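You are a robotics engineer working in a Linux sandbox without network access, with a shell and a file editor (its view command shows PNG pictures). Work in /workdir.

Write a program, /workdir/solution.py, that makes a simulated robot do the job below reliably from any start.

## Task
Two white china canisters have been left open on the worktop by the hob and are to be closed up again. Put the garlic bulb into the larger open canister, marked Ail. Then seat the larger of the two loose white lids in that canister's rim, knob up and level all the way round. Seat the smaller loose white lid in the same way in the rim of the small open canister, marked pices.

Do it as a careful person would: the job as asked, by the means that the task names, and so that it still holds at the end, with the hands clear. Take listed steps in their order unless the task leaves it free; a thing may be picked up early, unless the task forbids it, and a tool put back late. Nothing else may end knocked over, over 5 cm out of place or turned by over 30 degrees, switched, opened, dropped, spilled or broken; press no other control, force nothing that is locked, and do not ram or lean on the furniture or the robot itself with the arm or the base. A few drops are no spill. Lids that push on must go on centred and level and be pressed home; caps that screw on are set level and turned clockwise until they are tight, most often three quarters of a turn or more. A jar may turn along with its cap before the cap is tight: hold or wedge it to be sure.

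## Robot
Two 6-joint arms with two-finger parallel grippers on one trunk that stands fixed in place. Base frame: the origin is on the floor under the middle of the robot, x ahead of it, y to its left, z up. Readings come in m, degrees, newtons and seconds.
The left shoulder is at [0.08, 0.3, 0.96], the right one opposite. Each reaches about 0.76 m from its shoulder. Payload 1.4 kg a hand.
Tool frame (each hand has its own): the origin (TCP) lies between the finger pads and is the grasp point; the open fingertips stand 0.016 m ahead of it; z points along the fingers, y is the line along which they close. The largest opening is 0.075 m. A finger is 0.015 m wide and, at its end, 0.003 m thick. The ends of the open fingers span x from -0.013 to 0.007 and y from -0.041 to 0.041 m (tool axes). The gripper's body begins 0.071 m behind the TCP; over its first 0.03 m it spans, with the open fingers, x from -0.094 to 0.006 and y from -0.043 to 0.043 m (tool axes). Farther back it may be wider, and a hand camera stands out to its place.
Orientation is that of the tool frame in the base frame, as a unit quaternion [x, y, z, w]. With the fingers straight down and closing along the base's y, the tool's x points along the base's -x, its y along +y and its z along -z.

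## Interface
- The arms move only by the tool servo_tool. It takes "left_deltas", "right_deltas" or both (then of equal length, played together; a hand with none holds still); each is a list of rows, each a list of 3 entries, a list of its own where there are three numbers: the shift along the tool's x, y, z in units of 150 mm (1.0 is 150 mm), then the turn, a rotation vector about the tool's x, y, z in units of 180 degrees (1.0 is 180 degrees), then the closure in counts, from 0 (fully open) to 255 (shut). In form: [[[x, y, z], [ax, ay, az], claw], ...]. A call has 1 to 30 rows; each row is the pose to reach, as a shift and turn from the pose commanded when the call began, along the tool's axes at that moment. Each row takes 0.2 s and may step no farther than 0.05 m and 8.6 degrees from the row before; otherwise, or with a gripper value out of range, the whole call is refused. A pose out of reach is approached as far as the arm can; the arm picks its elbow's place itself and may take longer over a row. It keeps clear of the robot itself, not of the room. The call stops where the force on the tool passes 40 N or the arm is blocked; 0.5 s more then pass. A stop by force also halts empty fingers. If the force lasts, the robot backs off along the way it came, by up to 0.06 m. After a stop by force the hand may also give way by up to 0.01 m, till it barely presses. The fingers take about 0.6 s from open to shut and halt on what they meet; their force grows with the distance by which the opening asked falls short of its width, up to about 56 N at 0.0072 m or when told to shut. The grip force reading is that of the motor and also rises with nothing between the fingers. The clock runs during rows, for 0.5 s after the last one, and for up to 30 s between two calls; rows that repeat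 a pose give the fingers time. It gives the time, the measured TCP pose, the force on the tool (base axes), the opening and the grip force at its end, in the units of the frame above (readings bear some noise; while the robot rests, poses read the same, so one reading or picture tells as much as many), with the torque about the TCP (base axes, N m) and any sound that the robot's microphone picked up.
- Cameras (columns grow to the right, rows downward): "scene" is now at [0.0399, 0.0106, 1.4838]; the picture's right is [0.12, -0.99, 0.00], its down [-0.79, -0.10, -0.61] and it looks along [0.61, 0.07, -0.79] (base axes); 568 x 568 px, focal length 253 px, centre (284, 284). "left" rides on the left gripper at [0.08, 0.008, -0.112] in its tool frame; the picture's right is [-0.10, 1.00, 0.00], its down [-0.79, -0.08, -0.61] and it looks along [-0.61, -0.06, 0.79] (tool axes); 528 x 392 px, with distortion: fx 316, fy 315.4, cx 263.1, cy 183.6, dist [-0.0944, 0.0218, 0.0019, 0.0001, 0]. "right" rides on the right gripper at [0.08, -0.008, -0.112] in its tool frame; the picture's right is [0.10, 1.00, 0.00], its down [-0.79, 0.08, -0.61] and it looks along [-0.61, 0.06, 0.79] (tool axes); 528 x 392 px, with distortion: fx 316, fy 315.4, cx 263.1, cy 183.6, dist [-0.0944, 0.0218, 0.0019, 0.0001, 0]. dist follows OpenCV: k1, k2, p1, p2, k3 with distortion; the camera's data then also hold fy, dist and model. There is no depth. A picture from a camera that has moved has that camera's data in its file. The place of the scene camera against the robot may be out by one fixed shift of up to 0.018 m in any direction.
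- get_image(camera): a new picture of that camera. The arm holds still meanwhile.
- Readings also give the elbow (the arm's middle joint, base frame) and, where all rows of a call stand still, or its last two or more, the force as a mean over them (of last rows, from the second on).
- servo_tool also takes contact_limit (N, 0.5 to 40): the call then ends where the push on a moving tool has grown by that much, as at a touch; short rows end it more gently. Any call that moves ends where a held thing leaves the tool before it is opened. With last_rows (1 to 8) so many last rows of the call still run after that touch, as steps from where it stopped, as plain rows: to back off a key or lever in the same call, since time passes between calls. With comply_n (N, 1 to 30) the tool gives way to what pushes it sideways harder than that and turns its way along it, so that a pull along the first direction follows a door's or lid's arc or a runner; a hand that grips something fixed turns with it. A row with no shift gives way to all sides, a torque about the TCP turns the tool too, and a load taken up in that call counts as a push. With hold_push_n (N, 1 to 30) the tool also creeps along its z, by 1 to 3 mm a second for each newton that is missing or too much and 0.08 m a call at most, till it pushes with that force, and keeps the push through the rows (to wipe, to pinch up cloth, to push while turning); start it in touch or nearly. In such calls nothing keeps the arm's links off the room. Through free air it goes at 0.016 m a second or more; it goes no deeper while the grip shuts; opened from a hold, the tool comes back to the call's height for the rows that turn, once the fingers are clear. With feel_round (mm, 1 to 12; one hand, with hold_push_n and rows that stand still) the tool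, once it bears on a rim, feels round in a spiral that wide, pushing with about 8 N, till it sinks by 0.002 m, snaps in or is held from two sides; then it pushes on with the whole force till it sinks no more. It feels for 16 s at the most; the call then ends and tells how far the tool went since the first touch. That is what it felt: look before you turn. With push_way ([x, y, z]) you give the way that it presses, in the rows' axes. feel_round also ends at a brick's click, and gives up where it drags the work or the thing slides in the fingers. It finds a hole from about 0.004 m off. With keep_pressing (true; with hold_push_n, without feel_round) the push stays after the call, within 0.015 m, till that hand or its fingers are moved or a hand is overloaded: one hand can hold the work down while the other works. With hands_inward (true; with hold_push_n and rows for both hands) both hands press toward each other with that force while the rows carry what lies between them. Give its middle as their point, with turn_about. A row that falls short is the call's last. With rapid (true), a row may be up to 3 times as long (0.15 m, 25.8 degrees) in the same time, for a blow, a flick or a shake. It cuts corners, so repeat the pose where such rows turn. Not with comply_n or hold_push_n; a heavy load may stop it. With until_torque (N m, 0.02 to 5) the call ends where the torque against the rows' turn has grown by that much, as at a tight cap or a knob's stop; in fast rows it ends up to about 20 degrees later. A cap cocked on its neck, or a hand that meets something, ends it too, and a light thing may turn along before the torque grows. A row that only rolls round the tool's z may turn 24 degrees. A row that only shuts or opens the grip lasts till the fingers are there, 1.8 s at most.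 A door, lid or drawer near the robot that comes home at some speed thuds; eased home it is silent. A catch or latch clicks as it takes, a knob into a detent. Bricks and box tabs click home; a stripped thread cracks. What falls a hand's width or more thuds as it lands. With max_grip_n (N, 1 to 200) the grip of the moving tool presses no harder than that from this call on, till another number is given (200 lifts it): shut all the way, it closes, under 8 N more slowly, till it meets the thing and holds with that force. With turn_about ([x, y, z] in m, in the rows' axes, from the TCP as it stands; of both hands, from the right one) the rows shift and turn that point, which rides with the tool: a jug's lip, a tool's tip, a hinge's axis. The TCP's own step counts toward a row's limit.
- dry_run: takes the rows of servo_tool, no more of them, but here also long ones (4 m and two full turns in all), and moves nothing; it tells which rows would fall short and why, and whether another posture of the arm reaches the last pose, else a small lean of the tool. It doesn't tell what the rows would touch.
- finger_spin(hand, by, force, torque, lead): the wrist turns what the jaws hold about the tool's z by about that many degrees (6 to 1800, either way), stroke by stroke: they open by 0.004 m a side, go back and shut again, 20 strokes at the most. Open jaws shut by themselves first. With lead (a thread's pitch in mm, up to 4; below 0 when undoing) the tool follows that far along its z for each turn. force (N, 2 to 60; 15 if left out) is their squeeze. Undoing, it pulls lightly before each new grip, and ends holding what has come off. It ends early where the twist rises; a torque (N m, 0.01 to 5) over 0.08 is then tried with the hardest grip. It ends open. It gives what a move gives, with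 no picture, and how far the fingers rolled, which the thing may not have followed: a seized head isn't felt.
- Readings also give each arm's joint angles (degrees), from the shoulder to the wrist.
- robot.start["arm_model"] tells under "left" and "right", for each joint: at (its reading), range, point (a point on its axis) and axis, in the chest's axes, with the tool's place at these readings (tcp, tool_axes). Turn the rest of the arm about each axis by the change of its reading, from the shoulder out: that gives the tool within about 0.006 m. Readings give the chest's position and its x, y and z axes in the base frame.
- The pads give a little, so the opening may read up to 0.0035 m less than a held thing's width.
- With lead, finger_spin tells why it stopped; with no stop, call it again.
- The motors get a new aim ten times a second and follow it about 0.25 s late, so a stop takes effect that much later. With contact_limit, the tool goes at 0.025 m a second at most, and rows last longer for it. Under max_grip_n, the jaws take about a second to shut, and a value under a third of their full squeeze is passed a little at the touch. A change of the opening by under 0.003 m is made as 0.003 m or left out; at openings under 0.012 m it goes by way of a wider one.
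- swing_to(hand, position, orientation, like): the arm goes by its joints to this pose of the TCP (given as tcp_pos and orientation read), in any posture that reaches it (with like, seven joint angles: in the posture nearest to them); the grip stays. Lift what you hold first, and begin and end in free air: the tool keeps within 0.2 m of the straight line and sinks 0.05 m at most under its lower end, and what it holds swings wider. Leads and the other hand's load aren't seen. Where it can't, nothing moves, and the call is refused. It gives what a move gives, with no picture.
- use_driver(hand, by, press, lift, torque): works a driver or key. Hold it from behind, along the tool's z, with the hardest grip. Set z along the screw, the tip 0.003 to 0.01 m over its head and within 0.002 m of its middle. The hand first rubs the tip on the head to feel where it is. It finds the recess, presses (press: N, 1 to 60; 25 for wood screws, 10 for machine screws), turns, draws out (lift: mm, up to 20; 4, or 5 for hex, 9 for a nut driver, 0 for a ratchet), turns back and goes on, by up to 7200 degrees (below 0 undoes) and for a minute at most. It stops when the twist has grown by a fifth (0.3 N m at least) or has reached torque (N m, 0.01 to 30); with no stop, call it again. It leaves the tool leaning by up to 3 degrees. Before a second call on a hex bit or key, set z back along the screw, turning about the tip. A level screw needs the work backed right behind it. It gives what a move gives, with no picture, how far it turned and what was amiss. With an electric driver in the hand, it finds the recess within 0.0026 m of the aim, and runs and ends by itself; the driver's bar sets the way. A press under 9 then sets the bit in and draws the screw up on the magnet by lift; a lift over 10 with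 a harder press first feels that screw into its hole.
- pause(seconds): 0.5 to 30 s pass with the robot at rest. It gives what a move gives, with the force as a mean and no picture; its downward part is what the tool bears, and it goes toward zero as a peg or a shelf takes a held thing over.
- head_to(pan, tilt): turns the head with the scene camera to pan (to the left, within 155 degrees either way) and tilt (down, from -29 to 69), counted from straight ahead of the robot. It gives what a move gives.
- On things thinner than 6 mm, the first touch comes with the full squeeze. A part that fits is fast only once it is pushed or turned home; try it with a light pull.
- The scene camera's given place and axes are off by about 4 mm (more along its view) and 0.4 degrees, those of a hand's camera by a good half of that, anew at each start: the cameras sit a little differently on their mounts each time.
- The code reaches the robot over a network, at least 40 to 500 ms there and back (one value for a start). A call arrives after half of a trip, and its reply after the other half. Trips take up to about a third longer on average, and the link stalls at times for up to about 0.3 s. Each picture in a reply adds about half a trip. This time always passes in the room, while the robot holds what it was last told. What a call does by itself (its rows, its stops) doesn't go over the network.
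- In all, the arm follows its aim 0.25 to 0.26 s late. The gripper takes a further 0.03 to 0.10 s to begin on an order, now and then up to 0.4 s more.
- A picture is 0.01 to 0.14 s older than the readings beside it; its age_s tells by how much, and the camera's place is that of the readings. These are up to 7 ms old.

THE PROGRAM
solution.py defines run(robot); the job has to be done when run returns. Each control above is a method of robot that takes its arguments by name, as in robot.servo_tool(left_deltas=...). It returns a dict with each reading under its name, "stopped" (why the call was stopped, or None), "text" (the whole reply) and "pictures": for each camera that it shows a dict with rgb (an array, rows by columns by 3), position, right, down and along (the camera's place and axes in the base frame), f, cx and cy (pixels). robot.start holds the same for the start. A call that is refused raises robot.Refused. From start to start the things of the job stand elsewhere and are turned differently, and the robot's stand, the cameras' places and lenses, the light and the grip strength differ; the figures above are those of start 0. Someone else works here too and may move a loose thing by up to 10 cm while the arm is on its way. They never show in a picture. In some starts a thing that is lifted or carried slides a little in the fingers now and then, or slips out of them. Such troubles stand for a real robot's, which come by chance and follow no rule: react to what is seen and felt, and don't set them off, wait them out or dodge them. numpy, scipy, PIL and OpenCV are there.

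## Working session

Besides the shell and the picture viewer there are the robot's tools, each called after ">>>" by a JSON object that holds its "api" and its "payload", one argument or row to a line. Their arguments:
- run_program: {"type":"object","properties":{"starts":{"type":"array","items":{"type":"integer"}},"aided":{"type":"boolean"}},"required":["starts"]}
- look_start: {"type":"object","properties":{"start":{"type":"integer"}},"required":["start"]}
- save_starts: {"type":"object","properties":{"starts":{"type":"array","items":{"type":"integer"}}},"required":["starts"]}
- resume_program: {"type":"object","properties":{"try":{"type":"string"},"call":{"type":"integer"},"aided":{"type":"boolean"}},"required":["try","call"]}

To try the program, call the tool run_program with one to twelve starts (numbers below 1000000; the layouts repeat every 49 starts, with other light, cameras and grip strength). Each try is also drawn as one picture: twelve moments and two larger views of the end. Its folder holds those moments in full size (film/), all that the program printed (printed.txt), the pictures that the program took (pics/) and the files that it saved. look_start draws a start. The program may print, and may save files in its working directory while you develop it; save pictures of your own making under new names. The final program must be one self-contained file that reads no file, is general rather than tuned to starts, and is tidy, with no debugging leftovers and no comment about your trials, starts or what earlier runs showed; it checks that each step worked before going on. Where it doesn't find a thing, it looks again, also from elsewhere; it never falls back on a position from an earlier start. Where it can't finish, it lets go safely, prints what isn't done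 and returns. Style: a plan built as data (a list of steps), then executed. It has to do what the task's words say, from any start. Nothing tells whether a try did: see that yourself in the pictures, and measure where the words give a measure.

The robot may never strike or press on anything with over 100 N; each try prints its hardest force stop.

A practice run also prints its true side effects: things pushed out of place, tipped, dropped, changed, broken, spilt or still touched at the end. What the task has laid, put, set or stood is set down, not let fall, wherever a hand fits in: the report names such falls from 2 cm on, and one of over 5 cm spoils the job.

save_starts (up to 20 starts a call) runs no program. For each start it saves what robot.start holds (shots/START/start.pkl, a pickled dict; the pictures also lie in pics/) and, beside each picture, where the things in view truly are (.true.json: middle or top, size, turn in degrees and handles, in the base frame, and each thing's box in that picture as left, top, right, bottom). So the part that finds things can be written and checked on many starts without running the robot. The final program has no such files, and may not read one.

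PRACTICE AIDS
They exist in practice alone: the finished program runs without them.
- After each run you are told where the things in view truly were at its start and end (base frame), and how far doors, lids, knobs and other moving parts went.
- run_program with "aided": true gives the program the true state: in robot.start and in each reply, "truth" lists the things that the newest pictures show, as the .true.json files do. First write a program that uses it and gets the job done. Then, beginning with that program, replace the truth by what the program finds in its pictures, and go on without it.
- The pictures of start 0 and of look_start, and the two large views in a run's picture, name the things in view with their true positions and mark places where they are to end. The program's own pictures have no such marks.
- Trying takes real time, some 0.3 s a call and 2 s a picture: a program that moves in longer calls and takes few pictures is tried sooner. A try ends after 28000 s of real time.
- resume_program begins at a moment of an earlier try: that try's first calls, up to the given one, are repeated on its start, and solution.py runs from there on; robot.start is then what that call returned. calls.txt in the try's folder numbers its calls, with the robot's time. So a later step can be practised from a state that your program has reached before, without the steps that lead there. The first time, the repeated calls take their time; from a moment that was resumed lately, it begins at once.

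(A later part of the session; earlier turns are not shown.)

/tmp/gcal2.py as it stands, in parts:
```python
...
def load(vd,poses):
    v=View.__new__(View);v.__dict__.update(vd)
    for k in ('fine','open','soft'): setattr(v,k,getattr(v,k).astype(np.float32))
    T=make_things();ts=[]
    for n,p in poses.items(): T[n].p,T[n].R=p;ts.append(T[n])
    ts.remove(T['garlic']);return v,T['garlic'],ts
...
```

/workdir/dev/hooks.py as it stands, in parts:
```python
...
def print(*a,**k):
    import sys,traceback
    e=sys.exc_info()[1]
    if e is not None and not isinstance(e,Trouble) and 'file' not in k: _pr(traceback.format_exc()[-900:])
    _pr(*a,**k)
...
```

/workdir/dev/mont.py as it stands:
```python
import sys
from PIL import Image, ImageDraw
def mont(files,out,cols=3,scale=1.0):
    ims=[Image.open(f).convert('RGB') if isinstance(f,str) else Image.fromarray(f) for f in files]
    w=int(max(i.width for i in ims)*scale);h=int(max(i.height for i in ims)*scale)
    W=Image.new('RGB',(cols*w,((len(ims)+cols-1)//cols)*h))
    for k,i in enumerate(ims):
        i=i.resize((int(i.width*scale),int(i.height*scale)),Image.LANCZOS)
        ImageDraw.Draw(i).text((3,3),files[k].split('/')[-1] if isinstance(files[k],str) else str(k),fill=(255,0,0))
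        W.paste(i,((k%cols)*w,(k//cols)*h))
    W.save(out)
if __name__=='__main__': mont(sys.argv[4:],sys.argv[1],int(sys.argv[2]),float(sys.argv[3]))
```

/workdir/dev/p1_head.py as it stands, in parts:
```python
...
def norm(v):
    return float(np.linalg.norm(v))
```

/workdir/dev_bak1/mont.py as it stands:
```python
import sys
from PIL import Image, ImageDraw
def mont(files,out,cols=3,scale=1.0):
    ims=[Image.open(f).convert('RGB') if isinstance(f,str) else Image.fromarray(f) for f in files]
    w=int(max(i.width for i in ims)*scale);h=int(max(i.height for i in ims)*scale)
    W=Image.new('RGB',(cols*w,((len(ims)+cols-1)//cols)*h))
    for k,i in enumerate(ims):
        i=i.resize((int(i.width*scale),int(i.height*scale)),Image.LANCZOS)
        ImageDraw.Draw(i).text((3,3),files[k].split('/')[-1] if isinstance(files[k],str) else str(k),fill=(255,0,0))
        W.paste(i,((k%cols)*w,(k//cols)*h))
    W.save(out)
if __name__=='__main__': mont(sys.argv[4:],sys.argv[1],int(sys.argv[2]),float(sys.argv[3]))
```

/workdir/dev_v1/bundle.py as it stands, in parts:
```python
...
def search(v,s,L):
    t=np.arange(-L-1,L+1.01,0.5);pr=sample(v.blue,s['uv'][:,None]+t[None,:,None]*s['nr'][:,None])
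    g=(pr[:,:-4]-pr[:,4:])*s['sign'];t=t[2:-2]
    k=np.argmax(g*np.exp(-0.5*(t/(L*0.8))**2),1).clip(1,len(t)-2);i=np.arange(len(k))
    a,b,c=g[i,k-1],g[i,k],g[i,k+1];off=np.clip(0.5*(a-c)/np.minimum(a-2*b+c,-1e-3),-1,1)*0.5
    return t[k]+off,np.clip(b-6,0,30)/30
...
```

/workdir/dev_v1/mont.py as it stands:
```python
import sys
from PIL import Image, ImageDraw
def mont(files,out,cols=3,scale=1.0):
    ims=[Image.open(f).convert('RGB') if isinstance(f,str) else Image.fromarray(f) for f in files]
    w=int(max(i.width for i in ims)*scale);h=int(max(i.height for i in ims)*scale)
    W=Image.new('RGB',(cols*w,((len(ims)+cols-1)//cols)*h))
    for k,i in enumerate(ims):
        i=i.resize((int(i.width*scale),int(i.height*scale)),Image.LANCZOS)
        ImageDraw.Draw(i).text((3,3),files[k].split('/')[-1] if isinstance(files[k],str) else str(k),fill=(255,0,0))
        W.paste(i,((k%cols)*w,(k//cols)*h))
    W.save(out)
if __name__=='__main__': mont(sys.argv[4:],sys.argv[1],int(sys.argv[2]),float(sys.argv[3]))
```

```bash
cd /workdir; cat dev/v.sh; grep -nE "PLAN|PRE|POST|TROUBLE" runs/035_start144/dbg.txt | cut -c1-220; cat dev/hooks.py
```

```text
#!/bin/bash
# brief view of a run: v.sh RUNDIR [from] [to] ; S=1 shows sends
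awk -v a=${2:-0} -v b=${3:-9999} '{n=substr($1,2)+0} n>=a&&n<=b' /workdir/runs/$1*/dbg.txt | { if [ -z "$S" ]; then grep -v "send.* err" ; else cat; fi; } | sed -E 's/ +/ /g; s/\[ /[/g; s/ z \[[^]]*\]//; s/ can \[.*//; s/twist \[[^]]*\] //' | cut -c1-${W:-200}
16:[9 31s] PLAN garlic cost 69.1 left grip 8/52 way [-40.5  76. ] off bearing -24 off axis -40 (array([58., 10., 90.]), 0)
34:[22 88s] PRE tcp z 34.5 [0.794, 0.086, 0.926] yaw 40 tilt 1 z [0.899, 0.952]
36:[23 91s] POST op 50.1 tcp z 32.8 [0.796, 0.087, 0.926] yaw 41 tilt 4 z [0.898, 0.954]
39:[26 99s] POST2 op 50.1 tcp z 32.9 [0.768, 0.107, 0.926] yaw 40 tilt 6 z [0.898, 0.955]
48:[30 109s] TROUBLE the garlic slipped out of the left hand
55:[34 119s] PLAN garlic cost 5.4 left grip 2/0 way [-18.3  53. ] off bearing -0 off axis -18 None
68:[43 139s] PRE tcp z 17.9 [0.637, 0.109, 0.926] yaw 50 tilt 0 z [0.9, 0.951]
70:[44 144s] POST op 53.8 tcp z 18.2 [0.637, 0.108, 0.926] yaw 50 tilt 0 z [0.9, 0.951]
71:[45 144s] POST2 op 53.8 tcp z 17.6 [0.637, 0.108, 0.926] yaw 50 tilt 0 z [0.9, 0.951]
106:[66 195s] PLAN large lid cost 0.4 right grip 2/0 way [25. 41.] off bearing -6 off axis -24 None
110:[68 202s] TROUBLE the right hand doesn't see the large lid where it was
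117:[72 213s] PLAN large lid cost 0.5 right grip 2/0 way [30.9 46. ] off bearing -6 off axis -20 None
153:[93 259s] TROUBLE the right hand doesn't get into place at the large lid
160:[98 276s] PLAN large lid cost 1.1 right grip 2/0 way [24.7 50. ] off bearing -12 off axis -24 None
196:[119 320s] TROUBLE the right hand doesn't get into place at the large lid
203:[123 333s] PLAN large lid cost 1.1 right grip 2/0 way [24.6 50. ] off bearing -12 off axis -24 None
239:[144 377s] TROUBLE the right hand doesn't get into place at the large lid
246:[148 390s] PLAN large lid cost 1.1 right grip 2/0 way [24.6 50. ] off bearing -12 off axis -24 None
282:[169 434s] TROUBLE the right hand doesn't get into place at the large lid
289:[173 446s] PLAN large lid cost 1.1 right grip 2/0 way [24.7 50. ] off bearing -12 off axis -24 None
325:[194 490s] TROUBLE the right hand doesn't get into place at the large lid
332:[198 503s] PLAN large lid cost 1.1 right grip 2/0 way [24.7 50. ] off bearing -12 off axis -24 None
368:[219 547s] TROUBLE the right hand doesn't get into place at the large lid
375:[223 559s] PLAN large lid cost 1.1 right grip 2/0 way [24.6 50. ] off bearing -12 off axis -24 None
411:[244 604s] TROUBLE the right hand doesn't get into place at the large lid
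418:[248 616s] PLAN large lid cost 1.1 right grip 2/0 way [24.7 50. ] off bearing -12 off axis -24 None
454:[269 660s] TROUBLE the right hand doesn't get into place at the large lid

def _hook(cls,name,after=None,before=None):
    f=getattr(cls,name)
    def g(self,*a,**k):
        if before: before(self,*a,**k)
        r=f(self,*a,**k)
        if after: after(self,r,*a,**k)
        return r
    setattr(cls,name,g)
def _pic(h,v): h.lastview=v
_hook(Hand,'picture',_pic)
def _sent(h,r,orders,**k):
    q,_,sp=solve_arm(h.side,*orders[-1])
    G.say('  send',h.side,len(orders),(r or '')[:70],' err ','spare %.0f q4 %.0f'%(sp*1000,q[3]),'F',np.array(G.log[-1][2].get(h.side+'_force',0)),'op %.1f'%(h.opening*1000),k or '')
_hook(Hand,'send',_sent)
def _fol(h,r,path,*a,**k):
    if len(path)>1: G.say('  send-miss',h.side,'err',(h.read[0]-path[-1][0])*1000)
_hook(Hand,'follow',_fol)
def tilt_of(R): return math.degrees(math.acos(-R[2,2]))
def _look(j,seen,h,*a):
    G.say('look',h.side,' '.join('%s%s:%.2f/%.2f'%(t.name[0]+t.name.split()[-1][0],'' if t in seen else '?',t.match,t.shown) for t in j.standing() if t.shown>0.05),'shift',h.shift*1000,'twist',np.degrees(turn_of(h.twist)),'tilt %.0f s%.0f'%(tilt_of(h.pose[1]),solve_arm(h.side,*h.read)[2]*1000),
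      '' if h.load is None else 'LOAD %.2f %.2f grip %s lean %.1f yaw %.0f'%(h.load.match,h.load.shown,1000*(h.load_pose[0]+h.load_pose[1]@[0,0,h.grip.height]),h.load.lean,h.load.yaw)+(' TRUE '+G.tr(h.load.name) if G.truth else ''))
    for a,b in (('large lid','large canister'),('small lid','small canister')):
        l,c=j.things[a],j.things[b]
        if l.p is not None and c.p is not None and norm((l.p-c.p)[:2])<.03:
            t=''
            if G.truth:
                x,y=G.truth[NAMES[a]],G.truth[NAMES[b]];t='TRUE %s lean %d dyaw %d can %s'%((np.array(x['centre'])-y['centre']-(0,0,c.height/2+.0125))*1000,x['tilt'],wrap(x['yaw']-y['yaw'],90),y['centre'])
            G.say('    REL est',(l.at(.0185)-c.at(c.height+.0125))*1000,'lean %.1f dyaw %.0f'%(l.lean,wrap(l.yaw-c.yaw,90)),t)
    G.draw(h.lastview,list(j.things.values()),h.side)
_hook(Job,'fit_view',_look)
def _survey(j,r,*a,**k):
    G.say('survey',' '.join('%s(%.0f,%.0f,%.0f)%.2f'%(t.name[0]+t.name.split()[-1][0],t.p[0]*1000,t.p[1]*1000,t.yaw,getattr(t,'merit',0)) for t in j.things.values() if t.p is not None))
_hook(Job,'survey',_survey)
def spy(robot):
    global G
    G=Spy(robot);return G
def _plan(j,r,t,c): t=r.thing;G.say('PLAN',t.name,'cost %.1f'%r.cost,r.hand.side,'grip %.0f/%d'%(r.grip.spot[2]*1000,r.grip.roll),'way',r.way,'off bearing %.0f'%(r.way[0]-bearing(r.hand.side,t.p)),'off axis %.0f'%wrap(r.way[0]-t.yaw,90),r.spot and (r.spot[0]*100,r.spot[1]))
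_hook(Job,'plan_fetch',_plan)
_hook(Job,'way_to_put',lambda j,r,h,*a,**k:G.say('PUT',np.array(r),'tilt now %.0f'%tilt_of(h.pose[1])))
_init=Trouble.__init__
def _tr(s,*a): _init(s,*a);G.say('TROUBLE',*a)
Trouble.__init__=_tr
_pr=print
def print(*a,**k):
    import sys,traceback
    e=sys.exc_info()[1]
    if e is not None and not isinstance(e,Trouble) and 'file' not in k: _pr(traceback.format_exc()[-900:])
    _pr(*a,**k)
_run=run
def run(robot):
    try: _run(spy(robot))
    finally: G.save()
```

```bash
cd /workdir; grep -E "PLAN|PRE|POST|TROUBLE" runs/035_start{46,95,193}/dbg.txt | cut -c14-200
```

```text
t46/dbg.txt:[9 28s] PLAN garlic cost 69.4 left grip 8/52 way [-40.2  76. ] off bearing -24 off axis -40 (array([58., 10., 90.]), 0)
t46/dbg.txt:[22 82s] PRE tcp z 31.5 [0.792, 0.085, 0.926] yaw 39 tilt 0 z [0.9, 0.951]
t46/dbg.txt:[23 85s] POST op 45.2 tcp z 32.2 [0.797, 0.088, 0.927] yaw 38 tilt 4 z [0.899, 0.954]
t46/dbg.txt:[25 86s] POST2 op 31.5 tcp z 44.2 [0.8, 0.092, 0.926] yaw 41 tilt 0 z [0.9, 0.951]
t46/dbg.txt:[26 90s] TROUBLE the garlic slipped out of the left hand
t46/dbg.txt:[31 105s] PLAN small lid cost 6.3 left grip 2/0 way [ 4.6 46. ] off bearing 12 off axis -24 (array([54., 12., 90.]), 75)
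t46/dbg.txt:[39 147s] PRE tcp z 32.1 [0.8, 0.092, 0.926] yaw 41 tilt 0 z [0.9, 0.951]
t46/dbg.txt:[40 151s] POST op 15.8 tcp z 31.6 [0.8, 0.092, 0.926] yaw 41 tilt 0 z [0.9, 0.951]
t46/dbg.txt:[41 151s] POST2 op 15.8 tcp z 31.3 [0.8, 0.092, 0.926] yaw 41 tilt 0 z [0.9, 0.951]
t46/dbg.txt:[54 174s] PLAN garlic cost 79.2 left grip 11/52 way [-33.5  78. ] off bearing -18 off axis -34 (array([68., 12., 90.]), 0)
t46/dbg.txt:[75 238s] PRE tcp z 38.0 [0.808, 0.098, 0.926] yaw 49 tilt 6 z [0.897, 0.955]
t46/dbg.txt:[76 244s] POST op 0.0 tcp z 39.6 [0.814, 0.105, 0.926] yaw 52 tilt 5 z [0.898, 0.954]
t46/dbg.txt:[77 245s] TROUBLE the left hand didn't get hold of the garlic
t46/dbg.txt:[81 259s] TROUBLE no hand can bring the garlic to the large canister
t46/dbg.txt:[82 259s] TROUBLE no hand can bring the garlic to the large canister
t46/dbg.txt:[83 259s] TROUBLE no hand can bring the garlic to the large canister
t95/dbg.txt:[9 28s] PLAN garlic cost 69.8 left grip 8/52 way [-39.8  76. ] off bearing -24 off axis -40 (array([58., 10., 90.]), 0)
t95/dbg.txt:[22 82s] PRE tcp z 33.0 [0.794, 0.086, 0.926] yaw 43 tilt 0 z [0.9, 0.951]
t95/dbg.txt:[23 85s] POST op 25.0 tcp z 45.9 [0.8, 0.089, 0.929] yaw 39 tilt 18 z [0.896, 0.963]
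t95/dbg.txt:[24 86s] TROUBLE the left hand didn't get hold of the garlic
t95/dbg.txt:[29 102s] PLAN small lid cost 6.3 left grip 2/0 way [ 5. 46.] off bearing 12 off axis -24 (array([56., 12., 90.]), 75)
t95/dbg.txt:[31 130s] TROUBLE the left hand doesn't see the small lid where it was
t95/dbg.txt:[35 138s] TROUBLE no hand can bring the garlic to the large canister
t95/dbg.txt:[36 138s] TROUBLE no hand can bring the garlic to the large canister
t95/dbg.txt:[37 138s] TROUBLE no hand can bring the garlic to the large canister
t193/dbg.txt:[9 29s] PLAN garlic cost 70.0 left grip 8/52 way [-41.3  76. ] off bearing -24 off axis -41 (array([58.,  8., 90.]), 0)
t193/dbg.txt:[23 84s] PRE tcp z 34.1 [0.795, 0.085, 0.926] yaw 40 tilt 0 z [0.9, 0.951]
t193/dbg.txt:[24 86s] POST op 45.3 tcp z 34.6 [0.798, 0.086, 0.927] yaw 38 tilt 6 z [0.899, 0.956]
t193/dbg.txt:[25 89s] TROUBLE the garlic slipped out of the left hand
t193/dbg.txt:[30 104s] PLAN small lid cost 6.3 left grip 2/0 way [-2.8 46. ] off bearing 6 off axis -30 (array([56., 10., 90.]), 0)
t193/dbg.txt:[32 134s] TROUBLE the left hand doesn't see the small lid where it was
t193/dbg.txt:[36 143s] PLAN garlic cost 109.8 left grip 14/52 way [-28.1  78. ] off bearing -12 off axis -28 (array([66.,  4., 90.]), 0)
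t193/dbg.txt:[49 199s] PRE tcp z 36.8 [0.812, 0.101, 0.926] yaw 53 tilt 5 z [0.898, 0.954]
t193/dbg.txt:[50 204s] POST op 0.0 tcp z 41.0 [0.817, 0.111, 0.926] yaw 63 tilt 0 z [0.9, 0.951]
t193/dbg.txt:[51 206s] TROUBLE the left hand didn't get hold of the garlic
t193/dbg.txt:[56 221s] TROUBLE no hand can bring the garlic to the large canister
t193/dbg.txt:[57 221s] TROUBLE no hand can bring the garlic to the large canister
```

```bash
cd /workdir; S=1 W=230 dev/v.sh 035_start144 66 120; ls runs/035_start144 | sed -n 15,45p
```

```text
[66 195s] survey lc(577,-187,45)0.00 sc(711,-21,-30)0.00 ll(538,-13,49)0.00 sl(667,217,32)0.00 sc(730,-327,-0)0.00
[66 195s] PLAN large lid cost 0.4 right grip 2/0 way [25. 41.] off bearing -6 off axis -24 None
[67 202s] send right 19 err spare 84 q4 32 F [-2.7 -2.6 -0.9] op 75.0 
[67 202s] send-miss right err [-19.4 40.1 23.7]
[68 202s] look right sc:0.89/0.79 ll?:0.12/0.54 sl:0.89/0.92 shift [4.3 3.1 5.8] tilt 43 s82 
[68 202s] TROUBLE the right hand doesn't see the large lid where it was
[69 205s] send right 3 err spare 84 q4 32 F [-2.9 -2.6 -0.9] op 75.0 
[70 208s] send right 9 err spare 75 q4 40 F [2.8 2.1 0.9] op 75.0 
[70 208s] send-miss right err [-26.1 31.6 22.8]
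[71 213s] send right 22 err spare 133 q4 65 F [3.8 2. 2.7] op 74.7 
[71 213s] send-miss right err [15.4 24.7 7.5]
[72 213s] survey lc(577,-187,45)0.00 sc(712,-20,-30)0.00 ll(561,76,51)0.00 sl(667,217,32)0.00 sc(730,-327,-0)0.00
[72 213s] PLAN large lid cost 0.5 right grip 2/0 way [30.9 46. ] off bearing -6 off axis -20 None
[73 220s] send right 22 err spare 88 q4 21 F [-4.3 -6.1 -1.8] op 75.0 
[73 220s] send-miss right err [-27. 39.3 22.6]
[74 220s] look right sc:0.82/0.48 ll:0.95/1.00 sl:0.81/1.00 shift [-0.8 2.4 0.2] tilt 50 s89 
[75 224s] send right 12 err spare 26 q4 36 F [-4.5 -4.8 -2.1] op 75.0 
[75 224s] send-miss right err [-32.2 45. 28.1]
[76 224s] look right sc:0.93/0.18 ll:0.96/0.42 sl:0.82/1.00 shift [-1.4 3.9 -1.3] tilt 49 s25 
[77 226s] send right 1 err spare 26 q4 36 F [-6.3 -5. -2.1] op 48.1 
[78 229s] send right 10 err spare 20 q4 33 F [-10.6 -8.5 -2.2] op 48.1 
[78 229s] send-miss right err [-26.2 44.9 20.9]
[79 232s] send right 8 err spare 21 q4 34 F [-2.4 -1.3 -0.3] op 48.1 
[79 232s] send-miss right err [-29.2 41.7 17.7]
[80 235s] send right 8 err spare 22 q4 33 F [-6. -4.8 -1.1] op 48.1 
[80 235s] send-miss right err [-27.4 42. 15.5]
[81 235s] look right sc:0.96/0.07 ll:0.94/0.83 sl:0.79/1.00 shift [-1.4 3.6 -2.3] tilt 48 s18 
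[82 238s] send right 8 err spare 20 q4 34 F [-2.2 -2. -0.1] op 48.1 
[82 238s] send-miss right err [-28.6 40.5 14. ]
[83 240s] send right 8 err spare 20 q4 34 F [-0.8 -0.6 0.4] op 48.1 
[83 240s] send-miss right err [-28.8 41.3 13.9]
[84 243s] send right 8 err spare 20 q4 34 F [-6.5 -4.7 -1.2] op 48.1 
[84 243s] send-miss right err [-29.8 40.6 12.2]
[85 243s] look right sc:0.98/0.08 ll:0.94/1.00 sl:0.81/1.00 shift [-1.4 3.6 -2.2] tilt 47 s18 
[86 246s] send right 8 err spare 20 q4 34 F [1.2 1.8 1.2] op 48.1 
[86 246s] send-miss right err [-28.3 42.3 11.3]
[87 248s] send right 8 err spare 20 q4 34 F [3.4 3.8 0.1] op 48.1 
[87 248s] send-miss right err [-27.8 40.9 16.3]
[88 251s] send right 8 err spare 21 q4 34 F [2.2 2.7 1.7] op 48.1 
[88 251s] send-miss right err [-28.8 41.8 14.1]
[89 251s] look right ll:0.94/1.00 sl:0.79/1.00 shift [-1.4 3.7 -2.3] tilt 48 s17 
[90 254s] send right 8 err spare 21 q4 34 F [-6. -4.6 -2.2] op 48.1 
[90 254s] send-miss right err [-28.8 40.6 17.6]
[91 257s] send right 8 err spare 20 q4 34 F [-0.7 0.1 0.6] op 48.1 
[91 257s] send-miss right err [-27.1 42. 18.8]
[92 259s] send right 8 err spare 21 q4 34 F [-2.6 -1.1 -0.1] op 48.1 
[92 259s] send-miss right err [-30.1 40.9 11.2]
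[93 259s] look right ll:0.95/1.00 sl:0.80/1.00 shift [-1.4 3.6 -2.1] tilt 47 s17 
[93 259s] TROUBLE the right hand doesn't get into place at the large lid
[94 261s] send right 3 err spare 21 q4 34 F [-4. -3.3 -1. ] op 51.1 
[96 269s] send right 31 err spare 22 q4 38 F [6.3 4.2 1.6] op 51.1 
[96 269s] send-miss right err [-36.5 37.3 20.1]
[97 276s] send right 29 err spare 123 q4 67 F [1.2 3. -0.8] op 74.7 
[97 276s] send-miss right err [14.7 24.6 6.6]
[98 276s] survey lc(577,-187,45)0.00 sc(712,-20,-30)0.00 ll(566,77,49)0.00 sl(665,215,33)0.00 sc(730,-327,-0)0.00
[98 276s] PLAN large lid cost 1.1 right grip 2/0 way [24.7 50. ] off bearing -12 off axis -24 None
[99 282s] send right 22 err spare 88 q4 18 F [-2.1 -3.2 0.3] op 75.0 
[99 282s] send-miss right err [-27.5 40.3 25.6]
[100 282s] look right sc:0.84/0.61 ll:0.95/1.00 sl:0.88/1.00 shift [-0.2 3.1 -0.8] tilt 54 s88 
[101 286s] send right 10 err spare 41 q4 27 F [-5.1 -5.2 -2.2] op 75.0 
[101 286s] send-miss right err [-33.4 46.1 26.9]
[102 286s] look right sc:0.86/0.32 ll:0.97/0.46 sl:0.84/1.00 shift [-1. 4.3 -1.7] tilt 53 s42 
[103 288s] send right 1 err spare 41 q4 27 F [-4.6 -4.5 -1.8] op 48.1 
[104 291s] send right 11 err spare 34 q4 24 F [-5. -4.6 -1. ] op 48.1 
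[104 291s] send-miss right err [-27.8 46. 25. ]
[105 294s] send right 8 err spare 35 q4 25 F [-2.7 -2.1 0.2] op 48.1 
[105 294s] send-miss right err [-30.2 41.8 18. ]
[106 296s] send right 8 err spare 35 q4 24 F [-10.5 -10.2 -2.2] op 48.1 
[106 296s] send-miss right err [-27.3 43.3 17. ]
[107 296s] look right sc:0.83/0.31 ll:0.94/1.00 sl:0.87/0.98 shift [-0.9 3.3 -2.9] tilt 53 s33 
[108 299s] send right 8 err spare 33 q4 26 F [-3.8 -2.5 -0.9] op 48.1 
[108 299s] send-miss right err [-29.9 41. 17.5]
[109 302s] send right 8 err spare 33 q4 26 F [-3. -3.2 -0.2] op 48.1 
[109 302s] send-miss right err [-29.1 40.6 15.5]
[110 304s] send right 8 err spare 33 q4 26 F [-9.6 -8.5 -2.5] op 48.1 
[110 304s] send-miss right err [-29.2 42.1 18.6]
[111 304s] look right sc:0.84/0.30 ll:0.94/0.89 sl:0.85/1.00 shift [-1. 3.3 -2.6] tilt 52 s30 
[112 307s] send right 8 err spare 34 q4 25 F [-9. -8.9 -1.6] op 48.1 
[112 307s] send-miss right err [-27.4 43.9 17.9]
[113 310s] send right 8 err spare 34 q4 26 F [-6.2 -4.5 -1.6] op 48.1 
[113 310s] send-miss right err [-29.5 40.6 14.1]
[114 312s] send right 8 err spare 34 q4 26 F [-5.2 -4.6 -2. ] op 48.1 
[114 312s] send-miss right err [-30.2 40.1 13.3]
[115 312s] look right sc:0.86/0.32 ll:0.93/1.00 sl:0.91/0.92 shift [-0.7 3.3 -2.4] tilt 51 s32 
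[116 315s] send right 8 err spare 34 q4 25 F [-2.2 -0.8 -0.2] op 48.1 
[116 315s] send-miss right err [-28.2 42.4 15.6]
[117 318s] send right 8 err spare 34 q4 26 F [-1.2 -0.8 0.6] op 48.1 
[117 318s] send-miss right err [-31.3 39.3 12.7]
[118 320s] send right 8 err spare 33 q4 26 F [-4.9 -4.8 -1.7] op 48.1 
[118 320s] send-miss right err [-29.8 39.5 15.2]
[119 320s] look right sc:0.85/0.32 ll:0.94/1.00 sl:0.88/0.92 shift [-0.5 3.4 -2.4] tilt 51 s31 
[119 320s] TROUBLE the right hand doesn't get into place at the large lid
[120 323s] send right 3 err spare 33 q4 26 F [-0.1 0.1 -0.1] op 51.1 
d040_left.jpg
d042_left.jpg
d043_pre.jpg
d045_post.jpg
d047_left.jpg
d049_left.jpg
d051_left.jpg
d055_left.jpg
d058_left.jpg
d068_right.jpg
d074_right.jpg
d076_right.jpg
d081_right.jpg
d085_right.jpg
d089_right.jpg
d093_right.jpg
d100_right.jpg
d102_right.jpg
d107_right.jpg
d111_right.jpg
d115_right.jpg
d119_right.jpg
d125_right.jpg
d127_right.jpg
d132_right.jpg
d136_right.jpg
d140_right.jpg
d144_right.jpg
d150_right.jpg
d152_right.jpg
d157_right.jpg
```

```bash
cd /workdir; S=1 W=200 dev/v.sh 035_start144 0 67 | grep -E "right|TROUBLE|held|stopped|reach" ; sed -n 1,14p runs/035_start144/calls.txt | cut -c1-220; cat dev/dbg.py | head -50
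```

```text
[2 8s] send right 15 err spare 125 q4 66 F [7.4 6.8 -1.2] op 74.3 
[2 8s] send-miss right err [-1. 26.3 -13.5]
[7 25s] send right 10 err spare 41 q4 86 F [-3.2 -1.8 -4. ] op 75.0 
[7 25s] send-miss right err [0.3 -0. -1.1]
[8 25s] look right lc:0.80/0.82 sc:0.88/0.93 ll:0.97/0.98 sl:0.94/0.96 gg:0.93/0.37 sc:0.93/0.58 shift [-1.2 -2.9 3.1] tilt 24 s42 
[9 31s] send right 10 err spare 128 q4 66 F [5.6 8.5 3. ] op 74.3 
[9 31s] send-miss right err [13.2 17.5 7.5]
[29 108s] send left 15 stopped in row 14 (left hand): the held thing left the tool; the comma err spare 171 q4 -19 F [-3. 1.9 0.6] op 25.1 
[30 109s] TROUBLE the garlic slipped out of the left hand
[66 195s] PLAN large lid cost 0.4 right grip 2/0 way [25. 41.] off bearing -6 off axis -24 None
[67 202s] send right 19 err spare 84 q4 32 F [-2.7 -2.6 -0.9] op 75.0 
[67 202s] send-miss right err [-19.4 40.1 23.7]
1 3.7 s servo_tool
2 7.6 s servo_tool
3 7.9 s get_image
4 16.7 s servo_tool
5 17.0 s get_image
6 22.3 s servo_tool
7 25.3 s servo_tool
8 25.6 s get_image
9 31.2 s servo_tool
10 67.0 s servo_tool
11 67.3 s get_image
12 72.0 s servo_tool
13 72.3 s get_image
14 74.2 s servo_tool
import pickle
NAMES={'large canister':'garlic canister','small canister':'spice canister','large lid':'garlic canister lid','small lid':'spice canister lid','garlic':'garlic bulb','salt canister':'salt canister'}
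np.set_printoptions(precision=1,suppress=True,linewidth=170)
class Spy:
    """records all calls"""
    def __init__(s,robot):
        s._r=robot;s.start=robot.start;s.Refused=robot.Refused;s.log=[('start',{},robot.start)];s.truth={};s.out=open('dbg.txt','w');s.n=0;s.t=0;s.see(robot.start)
    def see(s,rep):
        for x in rep.get('truth',[]): s.truth[x['name']]=x
        s.t=rep.get('time',s.t)
    def __getattr__(s,name):
        def call(**k):
            rep=getattr(s._r,name)(**k);s.log.append((name,k,rep));s.see(rep);return rep
        return call
    def say(s,*a):
        print('[%d %.0fs]'%(len(s.log)-1,s.t),*a,file=s.out,flush=True)
    def tr(s,name):
        x=s.truth[NAMES[name]];return '%s yaw %d tilt %d z %s'%(x['centre'],x['yaw'],x['tilt'],x['foot_top_z'])
    def draw(s,view,things,tag):
        im=np.ascontiguousarray(view.rgb.astype(np.uint8));im[view.open<0.5]//=2
        im=cv2.resize(im,None,fx=2,fy=2,interpolation=cv2.INTER_CUBIC)
        for t,(P,N,_) in outlines(view,[t for t in things if t.p is not None],[],3).items():
            for u in view.project(P): cv2.circle(im,(int(u[0]*2+1),int(u[1]*2+1)),1,(255,0,0),-1)
        if view.rgb.shape[0]<500: im=im[::-1,::-1]
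        cv2.imwrite('d%03d_%s.jpg'%(len(s.log)-1,tag.replace(' ','_')),im[...,::-1],[cv2.IMWRITE_JPEG_QUALITY,85])
    def save(s):
        pickle.dump(s.log,open('log.pkl','wb'));s.out.close()
```

```bash
cd /workdir; python3 - <<'E'
import pickle,numpy as np
L=pickle.load(open('runs/035_start144/log.pkl','rb'))
print(L[0][2]['right_tcp_pos'],L[0][2]['right_orientation'],L[0][2]['right_joint angles'])
for i in (2,7,9,28,29,30,67):
    n,k,r=L[i];print(i,n,r.get('stopped'),r.get('right_tcp_pos'),r.get('right_joint angles'));print('    ',r['text'][:420].replace('\n',' | '))
E
grep -h "send-miss" runs/03[0-5]*/dbg.txt | python3 -c "
import sys,re,numpy as np
e=[np.linalg.norm([float(x) for x in re.findall(r'-?\d+\.?\d*',l.split('err')[1])]) for l in sys.stdin];print(len(e),np.percentile(e,[50,90,95,99]))"; for f in runs/0[23]*/dbg.txt; do grep -H "send-miss" $f | head -2 | python3 -c "
import sys,re,numpy as np
for l in sys.stdin:
    e=np.linalg.norm([float(x) for x in re.findall(r'-?\d+\.?\d*',l.split('err')[1])])
    if e>9: print(l.strip())"; done
```

```text
[0.3973, -0.2996, 0.8843] [-0.005, 1.0, -0.003, 0.0] [0.3, 26.8, 0.0, 93.3, 59.8, 90.3, -0.3]
2 servo_tool None [0.329, -0.3237, 1.0865] [-8.6, -15.7, 0.0, 96.4, 67.5, 83.9, -1.5]
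     time: 7.6 | left_tcp_pos: [0.3287, 0.3495, 1.1023] | left_orientation: [-0.088, 0.949, 0.025, 0.303] | left_force: [1.9, -0.1, 2.0] | left_torque: [-0.04, 0.05, 0.01] | left_opening: 0.075 | left_grip_force: 0.0 | left_joint angles: [-10.6, -16.9, 0.0, 94.5, 66.9, 89.7, 0.1] | left_elbow: [0.004, 0.2903, 1.2129] | right_tcp_pos: [0.329, -0.3237, 1.0865] | right_orientation: [0.045, 0.959, 0.027, 0.278] | right_force: [7.4, 6.8, -1.2] | righ
7 servo_tool None [0.3815, -0.1996, 1.1189] [17.2, 10.4, 0.0, 60.5, 85.2, 89.8, 0.0]
     time: 25.3 | left_tcp_pos: [0.3302, 0.3519, 1.0982] | left_orientation: [-0.108, 0.946, 0.03, 0.304] | left_force: [2.4, 0.2, 1.9] | left_torque: [0.0, 0.02, -0.03] | left_opening: 0.075 | left_grip_force: 0.2 | left_joint angles: [-10.8, -17.1, 0.0, 95.8, 65.7, 90.7, 2.0] | left_elbow: [0.003, 0.2892, 1.2119] | right_tcp_pos: [0.3815, -0.1996, 1.1189] | right_orientation: [-0.147, 0.967, 0.032, 0.204] | right_force: [-3.2, -1.8, -4.0] | ri
9 servo_tool None [0.3441, -0.3318, 1.1045] [-7.6, -17.2, 0.0, 95.8, 62.8, 86.8, -4.2]
     time: 31.2 | left_tcp_pos: [0.3301, 0.3517, 1.0978] | left_orientation: [-0.108, 0.946, 0.029, 0.304] | left_force: [1.2, -0.1, 3.0] | left_torque: [-0.01, 0.09, -0.03] | left_opening: 0.075 | left_grip_force: 0.1 | left_joint angles: [-10.7, -17.1, 0.0, 95.9, 65.7, 90.7, 2.1] | left_elbow: [0.003, 0.2892, 1.2119] | right_tcp_pos: [0.3441, -0.3318, 1.1045] | right_orientation: [0.019, 0.943, -0.008, 0.331] | right_force: [5.6, 8.5, 3.0] | r
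28 get_image None None None
     taken
29 servo_tool stopped in row 14 (left hand): the held thing left the tool; the commanded pose is now the measured one [0.3474, -0.3291, 1.106] [-7.8, -17.4, 0.0, 96.1, 61.8, 85.0, -5.5]
     time: 107.8 | left_tcp_pos: [0.5803, 0.0895, 0.9767] | left_orientation: [0.546, 0.622, 0.078, 0.557] | left_force: [-3.0, 1.9, 0.6] | left_torque: [0.03, 0.06, -0.01] | left_opening: 0.0251 | left_grip_force: 0.0 | left_joint angles: [22.6, 22.0, 0.0, 108.2, -18.2, 80.0, -53.2] | left_elbow: [0.1699, 0.2538, 1.2051] | right_tcp_pos: [0.3474, -0.3291, 1.106] | right_orientation: [0.004, 0.94, 0.002, 0.34] | right_force: [0.1, 0.1, 0.2] | ri
30 servo_tool None [0.3474, -0.3302, 1.1059] [-7.8, -17.4, 0.0, 96.1, 61.8, 85.5, -5.3]
     time: 109.3 | left_tcp_pos: [0.5742, 0.0916, 0.976] | left_orientation: [0.548, 0.624, 0.079, 0.551] | left_force: [3.9, -2.1, -1.7] | left_torque: [-0.04, -0.04, 0.01] | left_opening: 0.0 | left_grip_force: 0.1 | left_joint angles: [22.9, 20.9, 0.0, 109.4, -17.7, 80.6, -53.4] | left_elbow: [0.1649, 0.256, 1.2071] | right_tcp_pos: [0.3474, -0.3302, 1.1059] | right_orientation: [0.007, 0.94, -0.002, 0.34] | right_force: [0.8, -0.4, 0.2] | ri
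67 servo_tool None [0.4755, 0.0067, 0.9997] [37.6, 24.2, 0.0, 79.3, 32.3, 94.2, 1.8]
     time: 202.3 | left_tcp_pos: [0.3283, 0.3483, 1.1071] | left_orientation: [-0.12, 0.944, 0.034, 0.305] | left_force: [2.6, 0.6, 2.8] | left_torque: [0.01, -0.06, 0.01] | left_opening: 0.0747 | left_grip_force: 0.1 | left_joint angles: [-9.4, -16.8, 0.0, 93.5, 67.7, 92.4, 4.3] | left_elbow: [0.0041, 0.2911, 1.213] | right_tcp_pos: [0.4755, 0.0067, 0.9997] | right_orientation: [-0.271, 0.885, 0.095, 0.366] | right_force: [-2.7, -2.6, -0.9] | r
1136 [ 3.28100585 51.58700383 53.84978927 60.45016702]
runs/022_start27/dbg.txt:[2 7s]   send-miss right err [-0.2 20.3 -8.7]
runs/022_start46/dbg.txt:[2 7s]   send-miss right err [ -0.1  26.1 -12.5]
runs/024_start46/dbg.txt:[2 7s]   send-miss right err [ -0.8  26.6 -12.1]
runs/025_start46/dbg.txt:[2 7s]   send-miss right err [ -0.3  26.6 -12.6]
runs/026_start46/dbg.txt:[2 7s]   send-miss right err [ -0.1  26.1 -12.5]
runs/027_start46/dbg.txt:[2 7s]   send-miss right err [ -1.   26.6 -12.5]
runs/030_start76/dbg.txt:[2 7s]   send-miss right err [ -0.8  20.  -10.3]
runs/032_start144/dbg.txt:[2 8s]   send-miss right err [ -1.4  26.7 -13.3]
runs/032_start95/dbg.txt:[2 7s]   send-miss right err [ -0.7  24.7 -11.9]
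runs/033_start144/dbg.txt:[2 8s]   send-miss right err [ -2.7  26.1 -12.7]
runs/033_start46/dbg.txt:[2 7s]   send-miss right err [ -0.9  26.1 -13.5]
runs/034_start193/dbg.txt:[2 7s]   send-miss right err [ -0.   26.8 -12.8]
runs/034_start46/dbg.txt:[2 7s]   send-miss right err [ -0.6  26.5 -12.1]
runs/034_start95/dbg.txt:[2 7s]   send-miss right err [  0.2  25.3 -12. ]
runs/035_start144/dbg.txt:[2 8s]   send-miss right err [ -1.   26.3 -13.5]
runs/035_start193/dbg.txt:[2 7s]   send-miss right err [ -0.4  26.4 -13.2]
runs/035_start46/dbg.txt:[2 7s]   send-miss right err [ -1.3  26.1 -12.5]
runs/035_start95/dbg.txt:[2 7s]   send-miss right err [ -1.   25.5 -10.7]
```

```bash
cd /workdir; python3 - <<'E'
import pickle,numpy as np,glob,re
TR=pickle.load(open('/tmp/truths.pkl','rb'))
K={}
for n in range(49):
    t=TR[n];a=t.get('dishwasher start button');b=t.get('dishwasher power button');d=t.get('dishwasher program dial')
    if a and (b or d):
        a=np.array(a['centre'][:2]);b=np.array((b)['centre'][:2]) if b else None
        if b is None: print(n,'no power',a);continue
        v=b-a;ang=np.degrees(np.arctan2(-v[0],v[1]));K[n]=(a,ang)
    else: print(n,'none',[k for k in t if 'dish' in k])
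pickle.dump(K,open('/tmp/kitchen.pkl','wb'))
miss={}
for f in glob.glob('runs/0[123]*/dbg.txt'):
    n=int(re.search(r'start(\d+)',f)[1])%49
    for l in open(f):
        if l.startswith('[2 ') and 'send-miss right' in l: miss[n]=l.split('err')[1].strip()
for n,(a,ang) in sorted(K.items(),key=lambda x:-x[1][0][1]):
    print(n,a,round(ang,1),miss.get(n,''))
E
```

```text
0 none ['dishwasher program dial', 'dishwasher power button']
1 no power [ 0.664 -0.223]
2 none ['dishwasher program dial', 'dishwasher power button']
3 no power [ 0.664 -0.223]
6 none ['dishwasher program dial', 'dishwasher power button']
7 none ['dishwasher program dial', 'dishwasher power button']
8 none ['dishwasher program dial']
9 no power [ 0.664 -0.294]
10 none ['dishwasher program dial', 'dishwasher power button']
11 no power [ 0.664 -0.223]
12 no power [ 0.664 -0.223]
13 none ['dishwasher program dial', 'dishwasher power button']
14 none ['dishwasher program dial', 'dishwasher power button']
15 no power [ 0.362 -0.377]
16 none ['dishwasher program dial', 'dishwasher power button']
17 none ['dishwasher program dial', 'dishwasher power button']
19 none ['dishwasher power button', 'dishwasher program dial']
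20 none ['dishwasher program dial', 'dishwasher power button']
21 none ['dishwasher program dial', 'dishwasher power button']
22 none ['dishwasher program dial', 'dishwasher power button']
23 none ['dishwasher program dial', 'dishwasher power button']
25 no power [ 0.699 -0.258]
32 none ['dishwasher program dial', 'dishwasher power button']
33 no power [ 0.362 -0.377]
34 no power [ 0.362 -0.377]
35 no power [ 0.664 -0.223]
36 none ['dishwasher program dial']
37 none ['dishwasher program dial', 'dishwasher power button']
38 no power [ 0.664 -0.223]
39 none ['dishwasher program dial']
40 no power [ 0.362 -0.377]
41 no power [ 0.664 -0.223]
42 none ['dishwasher program dial', 'dishwasher power button']
44 no power [ 0.664 -0.223]
47 none ['dishwasher program dial', 'dishwasher power button']
48 none ['dishwasher program dial', 'dishwasher power button']
4 [ 0.699 -0.258] 45.0 [-1.7  0.5  2.5]
31 [ 0.699 -0.258] 45.0 [-1.7  0.3  2.6]
5 [ 0.734 -0.294] 44.9 [-1.2 -0.7  1.9]
18 [ 0.664 -0.294] 45.0 [-1.6  1.3  1.7]
24 [ 0.734 -0.294] 44.9 [-1.3  0.7  1.6]
26 [ 0.664 -0.294] 45.0 [-2.   0.1  1. ]
28 [ 0.664 -0.294] 45.0 [-1.5  0.3  2.9]
29 [ 0.664 -0.294] 45.0 [-0.6  0.8  0.7]
30 [ 0.664 -0.294] 45.0 [-2.1 -0.6  1.8]
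43 [ 0.664 -0.294] 45.0 [-1.   0.1  1.9]
45 [ 0.664 -0.294] 45.0 [0.6 0.1 0.4]
27 [ 0.512 -0.327] -0.0 [-0.2 20.3 -8.7]
46 [ 0.512 -0.327] -0.0 [ -1.   26.3 -13.5]
```

```bash
cd /workdir; ls runs/035_start144/film | head -20; python3 dev/mont.py /tmp/m2.png 2 1.3 shots/46/pics/000_scene.png $(ls runs/035_start144/film/* | sed -n 2p)
```

```text
00_0s.png
01_22s.png
02_98s.png
03_129s.png
04_169s.png
05_197s.png
06_268s.png
07_323s.png
08_390s.png
09_472s.png
10_591s.png
11_673s.png
```

View /tmp/m2.png

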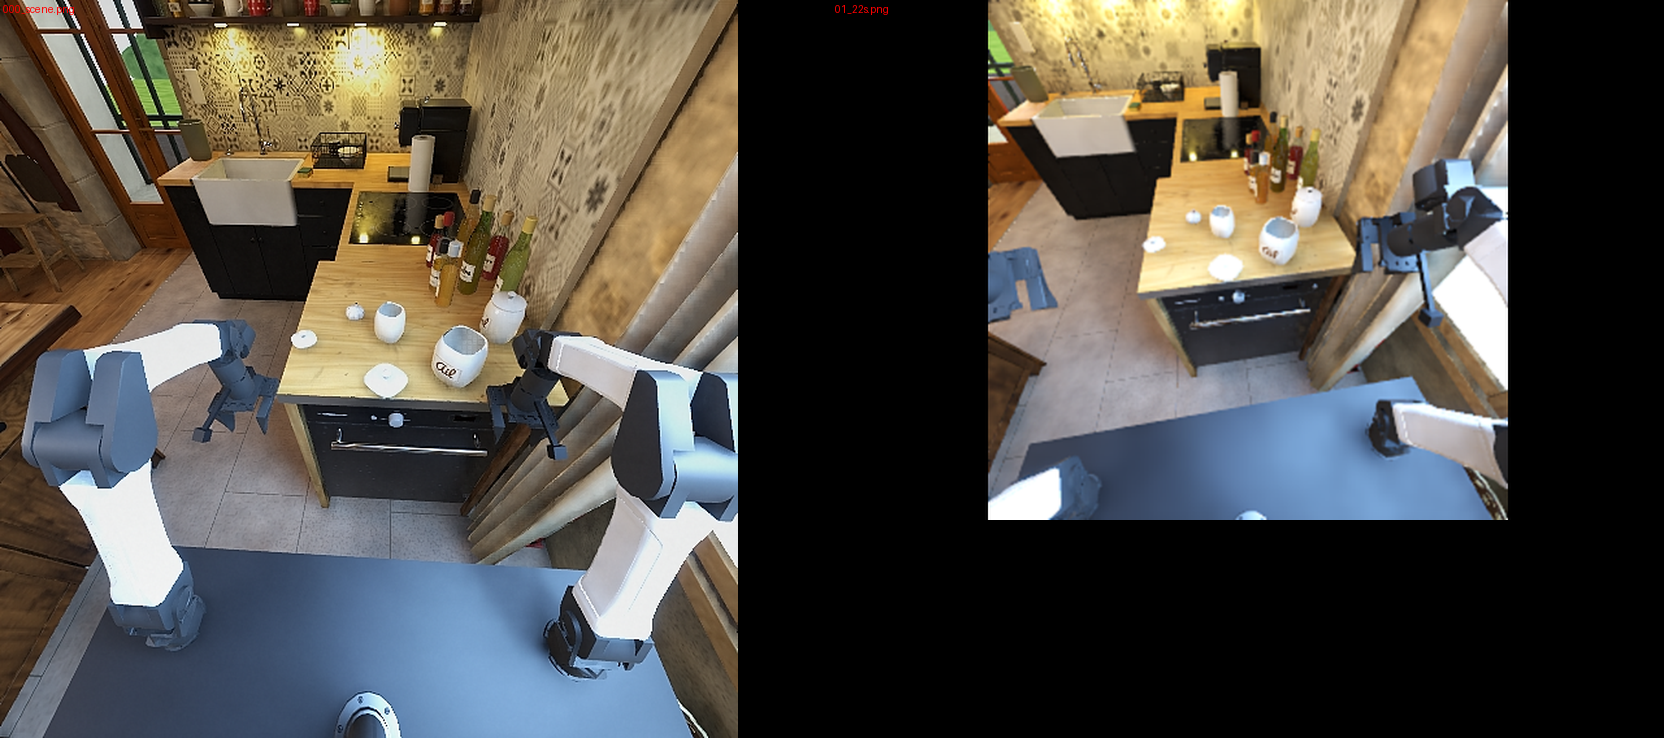

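```bash
cd /workdir; python3 - <<'E'
import pickle,numpy as np,glob,re,collections
TR=pickle.load(open('/tmp/truths.pkl','rb'))
miss=collections.defaultdict(list)
for f in glob.glob('runs/0[123]*/dbg.txt'):
    n=int(re.search(r'start(\d+)',f)[1])%49
    for l in open(f):
        if l.startswith('[2 ') and 'send-miss right' in l: miss[n].append(np.linalg.norm([float(x) for x in re.findall(r'-?\d+\.?\d*',l.split('err')[1])]))
S=collections.defaultdict(list)
for n in range(49):
    t=TR[n];d=t.get('dishwasher program dial');s=t.get('salt canister')
    S[(tuple(d['centre'][:2]) if d else None,(tuple(s['centre'][:2]),s['yaw']) if s else None)].append((n,round(max(miss[n])) if miss[n] else None))
for k,v in sorted(S.items(),key=str): print(k,v)
E
grep -n "home_pose\|LANE\|lookout_pose" dev/p*.py
```

```text
((0.353, -0.097), ((0.58, -0.315), -180.0)) [(15, 5)]
((0.353, -0.097), ((0.58, -0.318), -180.0)) [(33, 4)]
((0.353, -0.097), ((0.629, -0.35), -180.0)) [(34, 7)]
((0.353, -0.097), ((0.634, -0.35), -180.0)) [(40, 4)]
((0.459, -0.031), ((0.747, -0.102), -135.0)) [(38, 3)]
((0.459, -0.031), ((0.748, -0.1), -135.0)) [(35, 2)]
((0.459, -0.031), None) [(1, 4), (3, 2), (11, 3), (12, 3), (41, 3), (44, 3)]
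((0.459, -0.102), ((0.747, -0.069), -135.0)) [(2, 3)]
((0.459, -0.102), ((0.748, -0.171), -135.0)) [(45, 1)]
((0.459, -0.102), ((0.75, -0.071), -135.0)) [(18, 3)]
((0.459, -0.102), ((0.756, -0.163), -135.0)) [(47, 3)]
((0.459, -0.102), ((0.759, -0.161), -135.0)) [(9, 3)]
((0.459, -0.102), ((0.77, -0.091), -135.0)) [(26, 2)]
((0.459, -0.102), ((0.771, -0.148), -135.0)) [(43, 2)]
((0.459, -0.102), ((0.776, -0.144), -135.0)) [(37, 3)]
((0.459, -0.102), ((0.778, -0.141), -135.0)) [(0, 3)]
((0.459, -0.102), None) [(16, 2), (17, 2), (22, 2), (28, 3), (29, 1), (30, 3)]
((0.495, -0.067), ((0.797, -0.122), -135.0)) [(25, 3)]
((0.495, -0.067), None) [(4, 3), (31, 3)]
((0.495, -0.137), ((0.794, -0.196), -135.0)) [(7, 2)]
((0.503, -0.047), ((0.673, -0.3), -180.0)) [(27, 23)]
((0.503, -0.047), ((0.73, -0.327), -180.0)) [(46, 30)]
((0.53, -0.031), None) [(23, 3)]
((0.53, -0.102), ((0.814, -0.176), -135.0)) [(13, 2)]
((0.53, -0.102), ((0.819, -0.171), -135.0)) [(32, 3), (48, 2)]
((0.53, -0.102), ((0.822, -0.168), -135.0)) [(10, 1)]
((0.53, -0.102), None) [(5, 3), (6, 3), (14, 2), (20, 2), (21, 3), (24, 3), (42, 2)]
((0.601, -0.173), None) [(36, 2), (39, 3)]
((0.601, -0.243), None) [(8, 2), (19, 3)]
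dev/p5_arm.py:23:def home_pose(side):
dev/p5_arm.py:28:def lookout_pose(side):
dev/p6_hand.py:54:        return norm(self.pose[0] - home_pose(self.side)[0]) < 0.05
dev/p7_room.py:3:LANE = 0.41
dev/p7_room.py:43:    lanes = np.maximum(LANE, np.array([abs(p[1]) for p, _ in poses]) + 0.07)[:, None]
dev/p8_job.py:67:        self.travel(hand, *lookout_pose(hand.side))
dev/p8_job.py:224:            hand.follow(path + joint_path(hand.side, path[-1], home_pose(hand.side)))
dev/p8_job.py:230:            self.travel(hand, *home_pose(hand.side))
```

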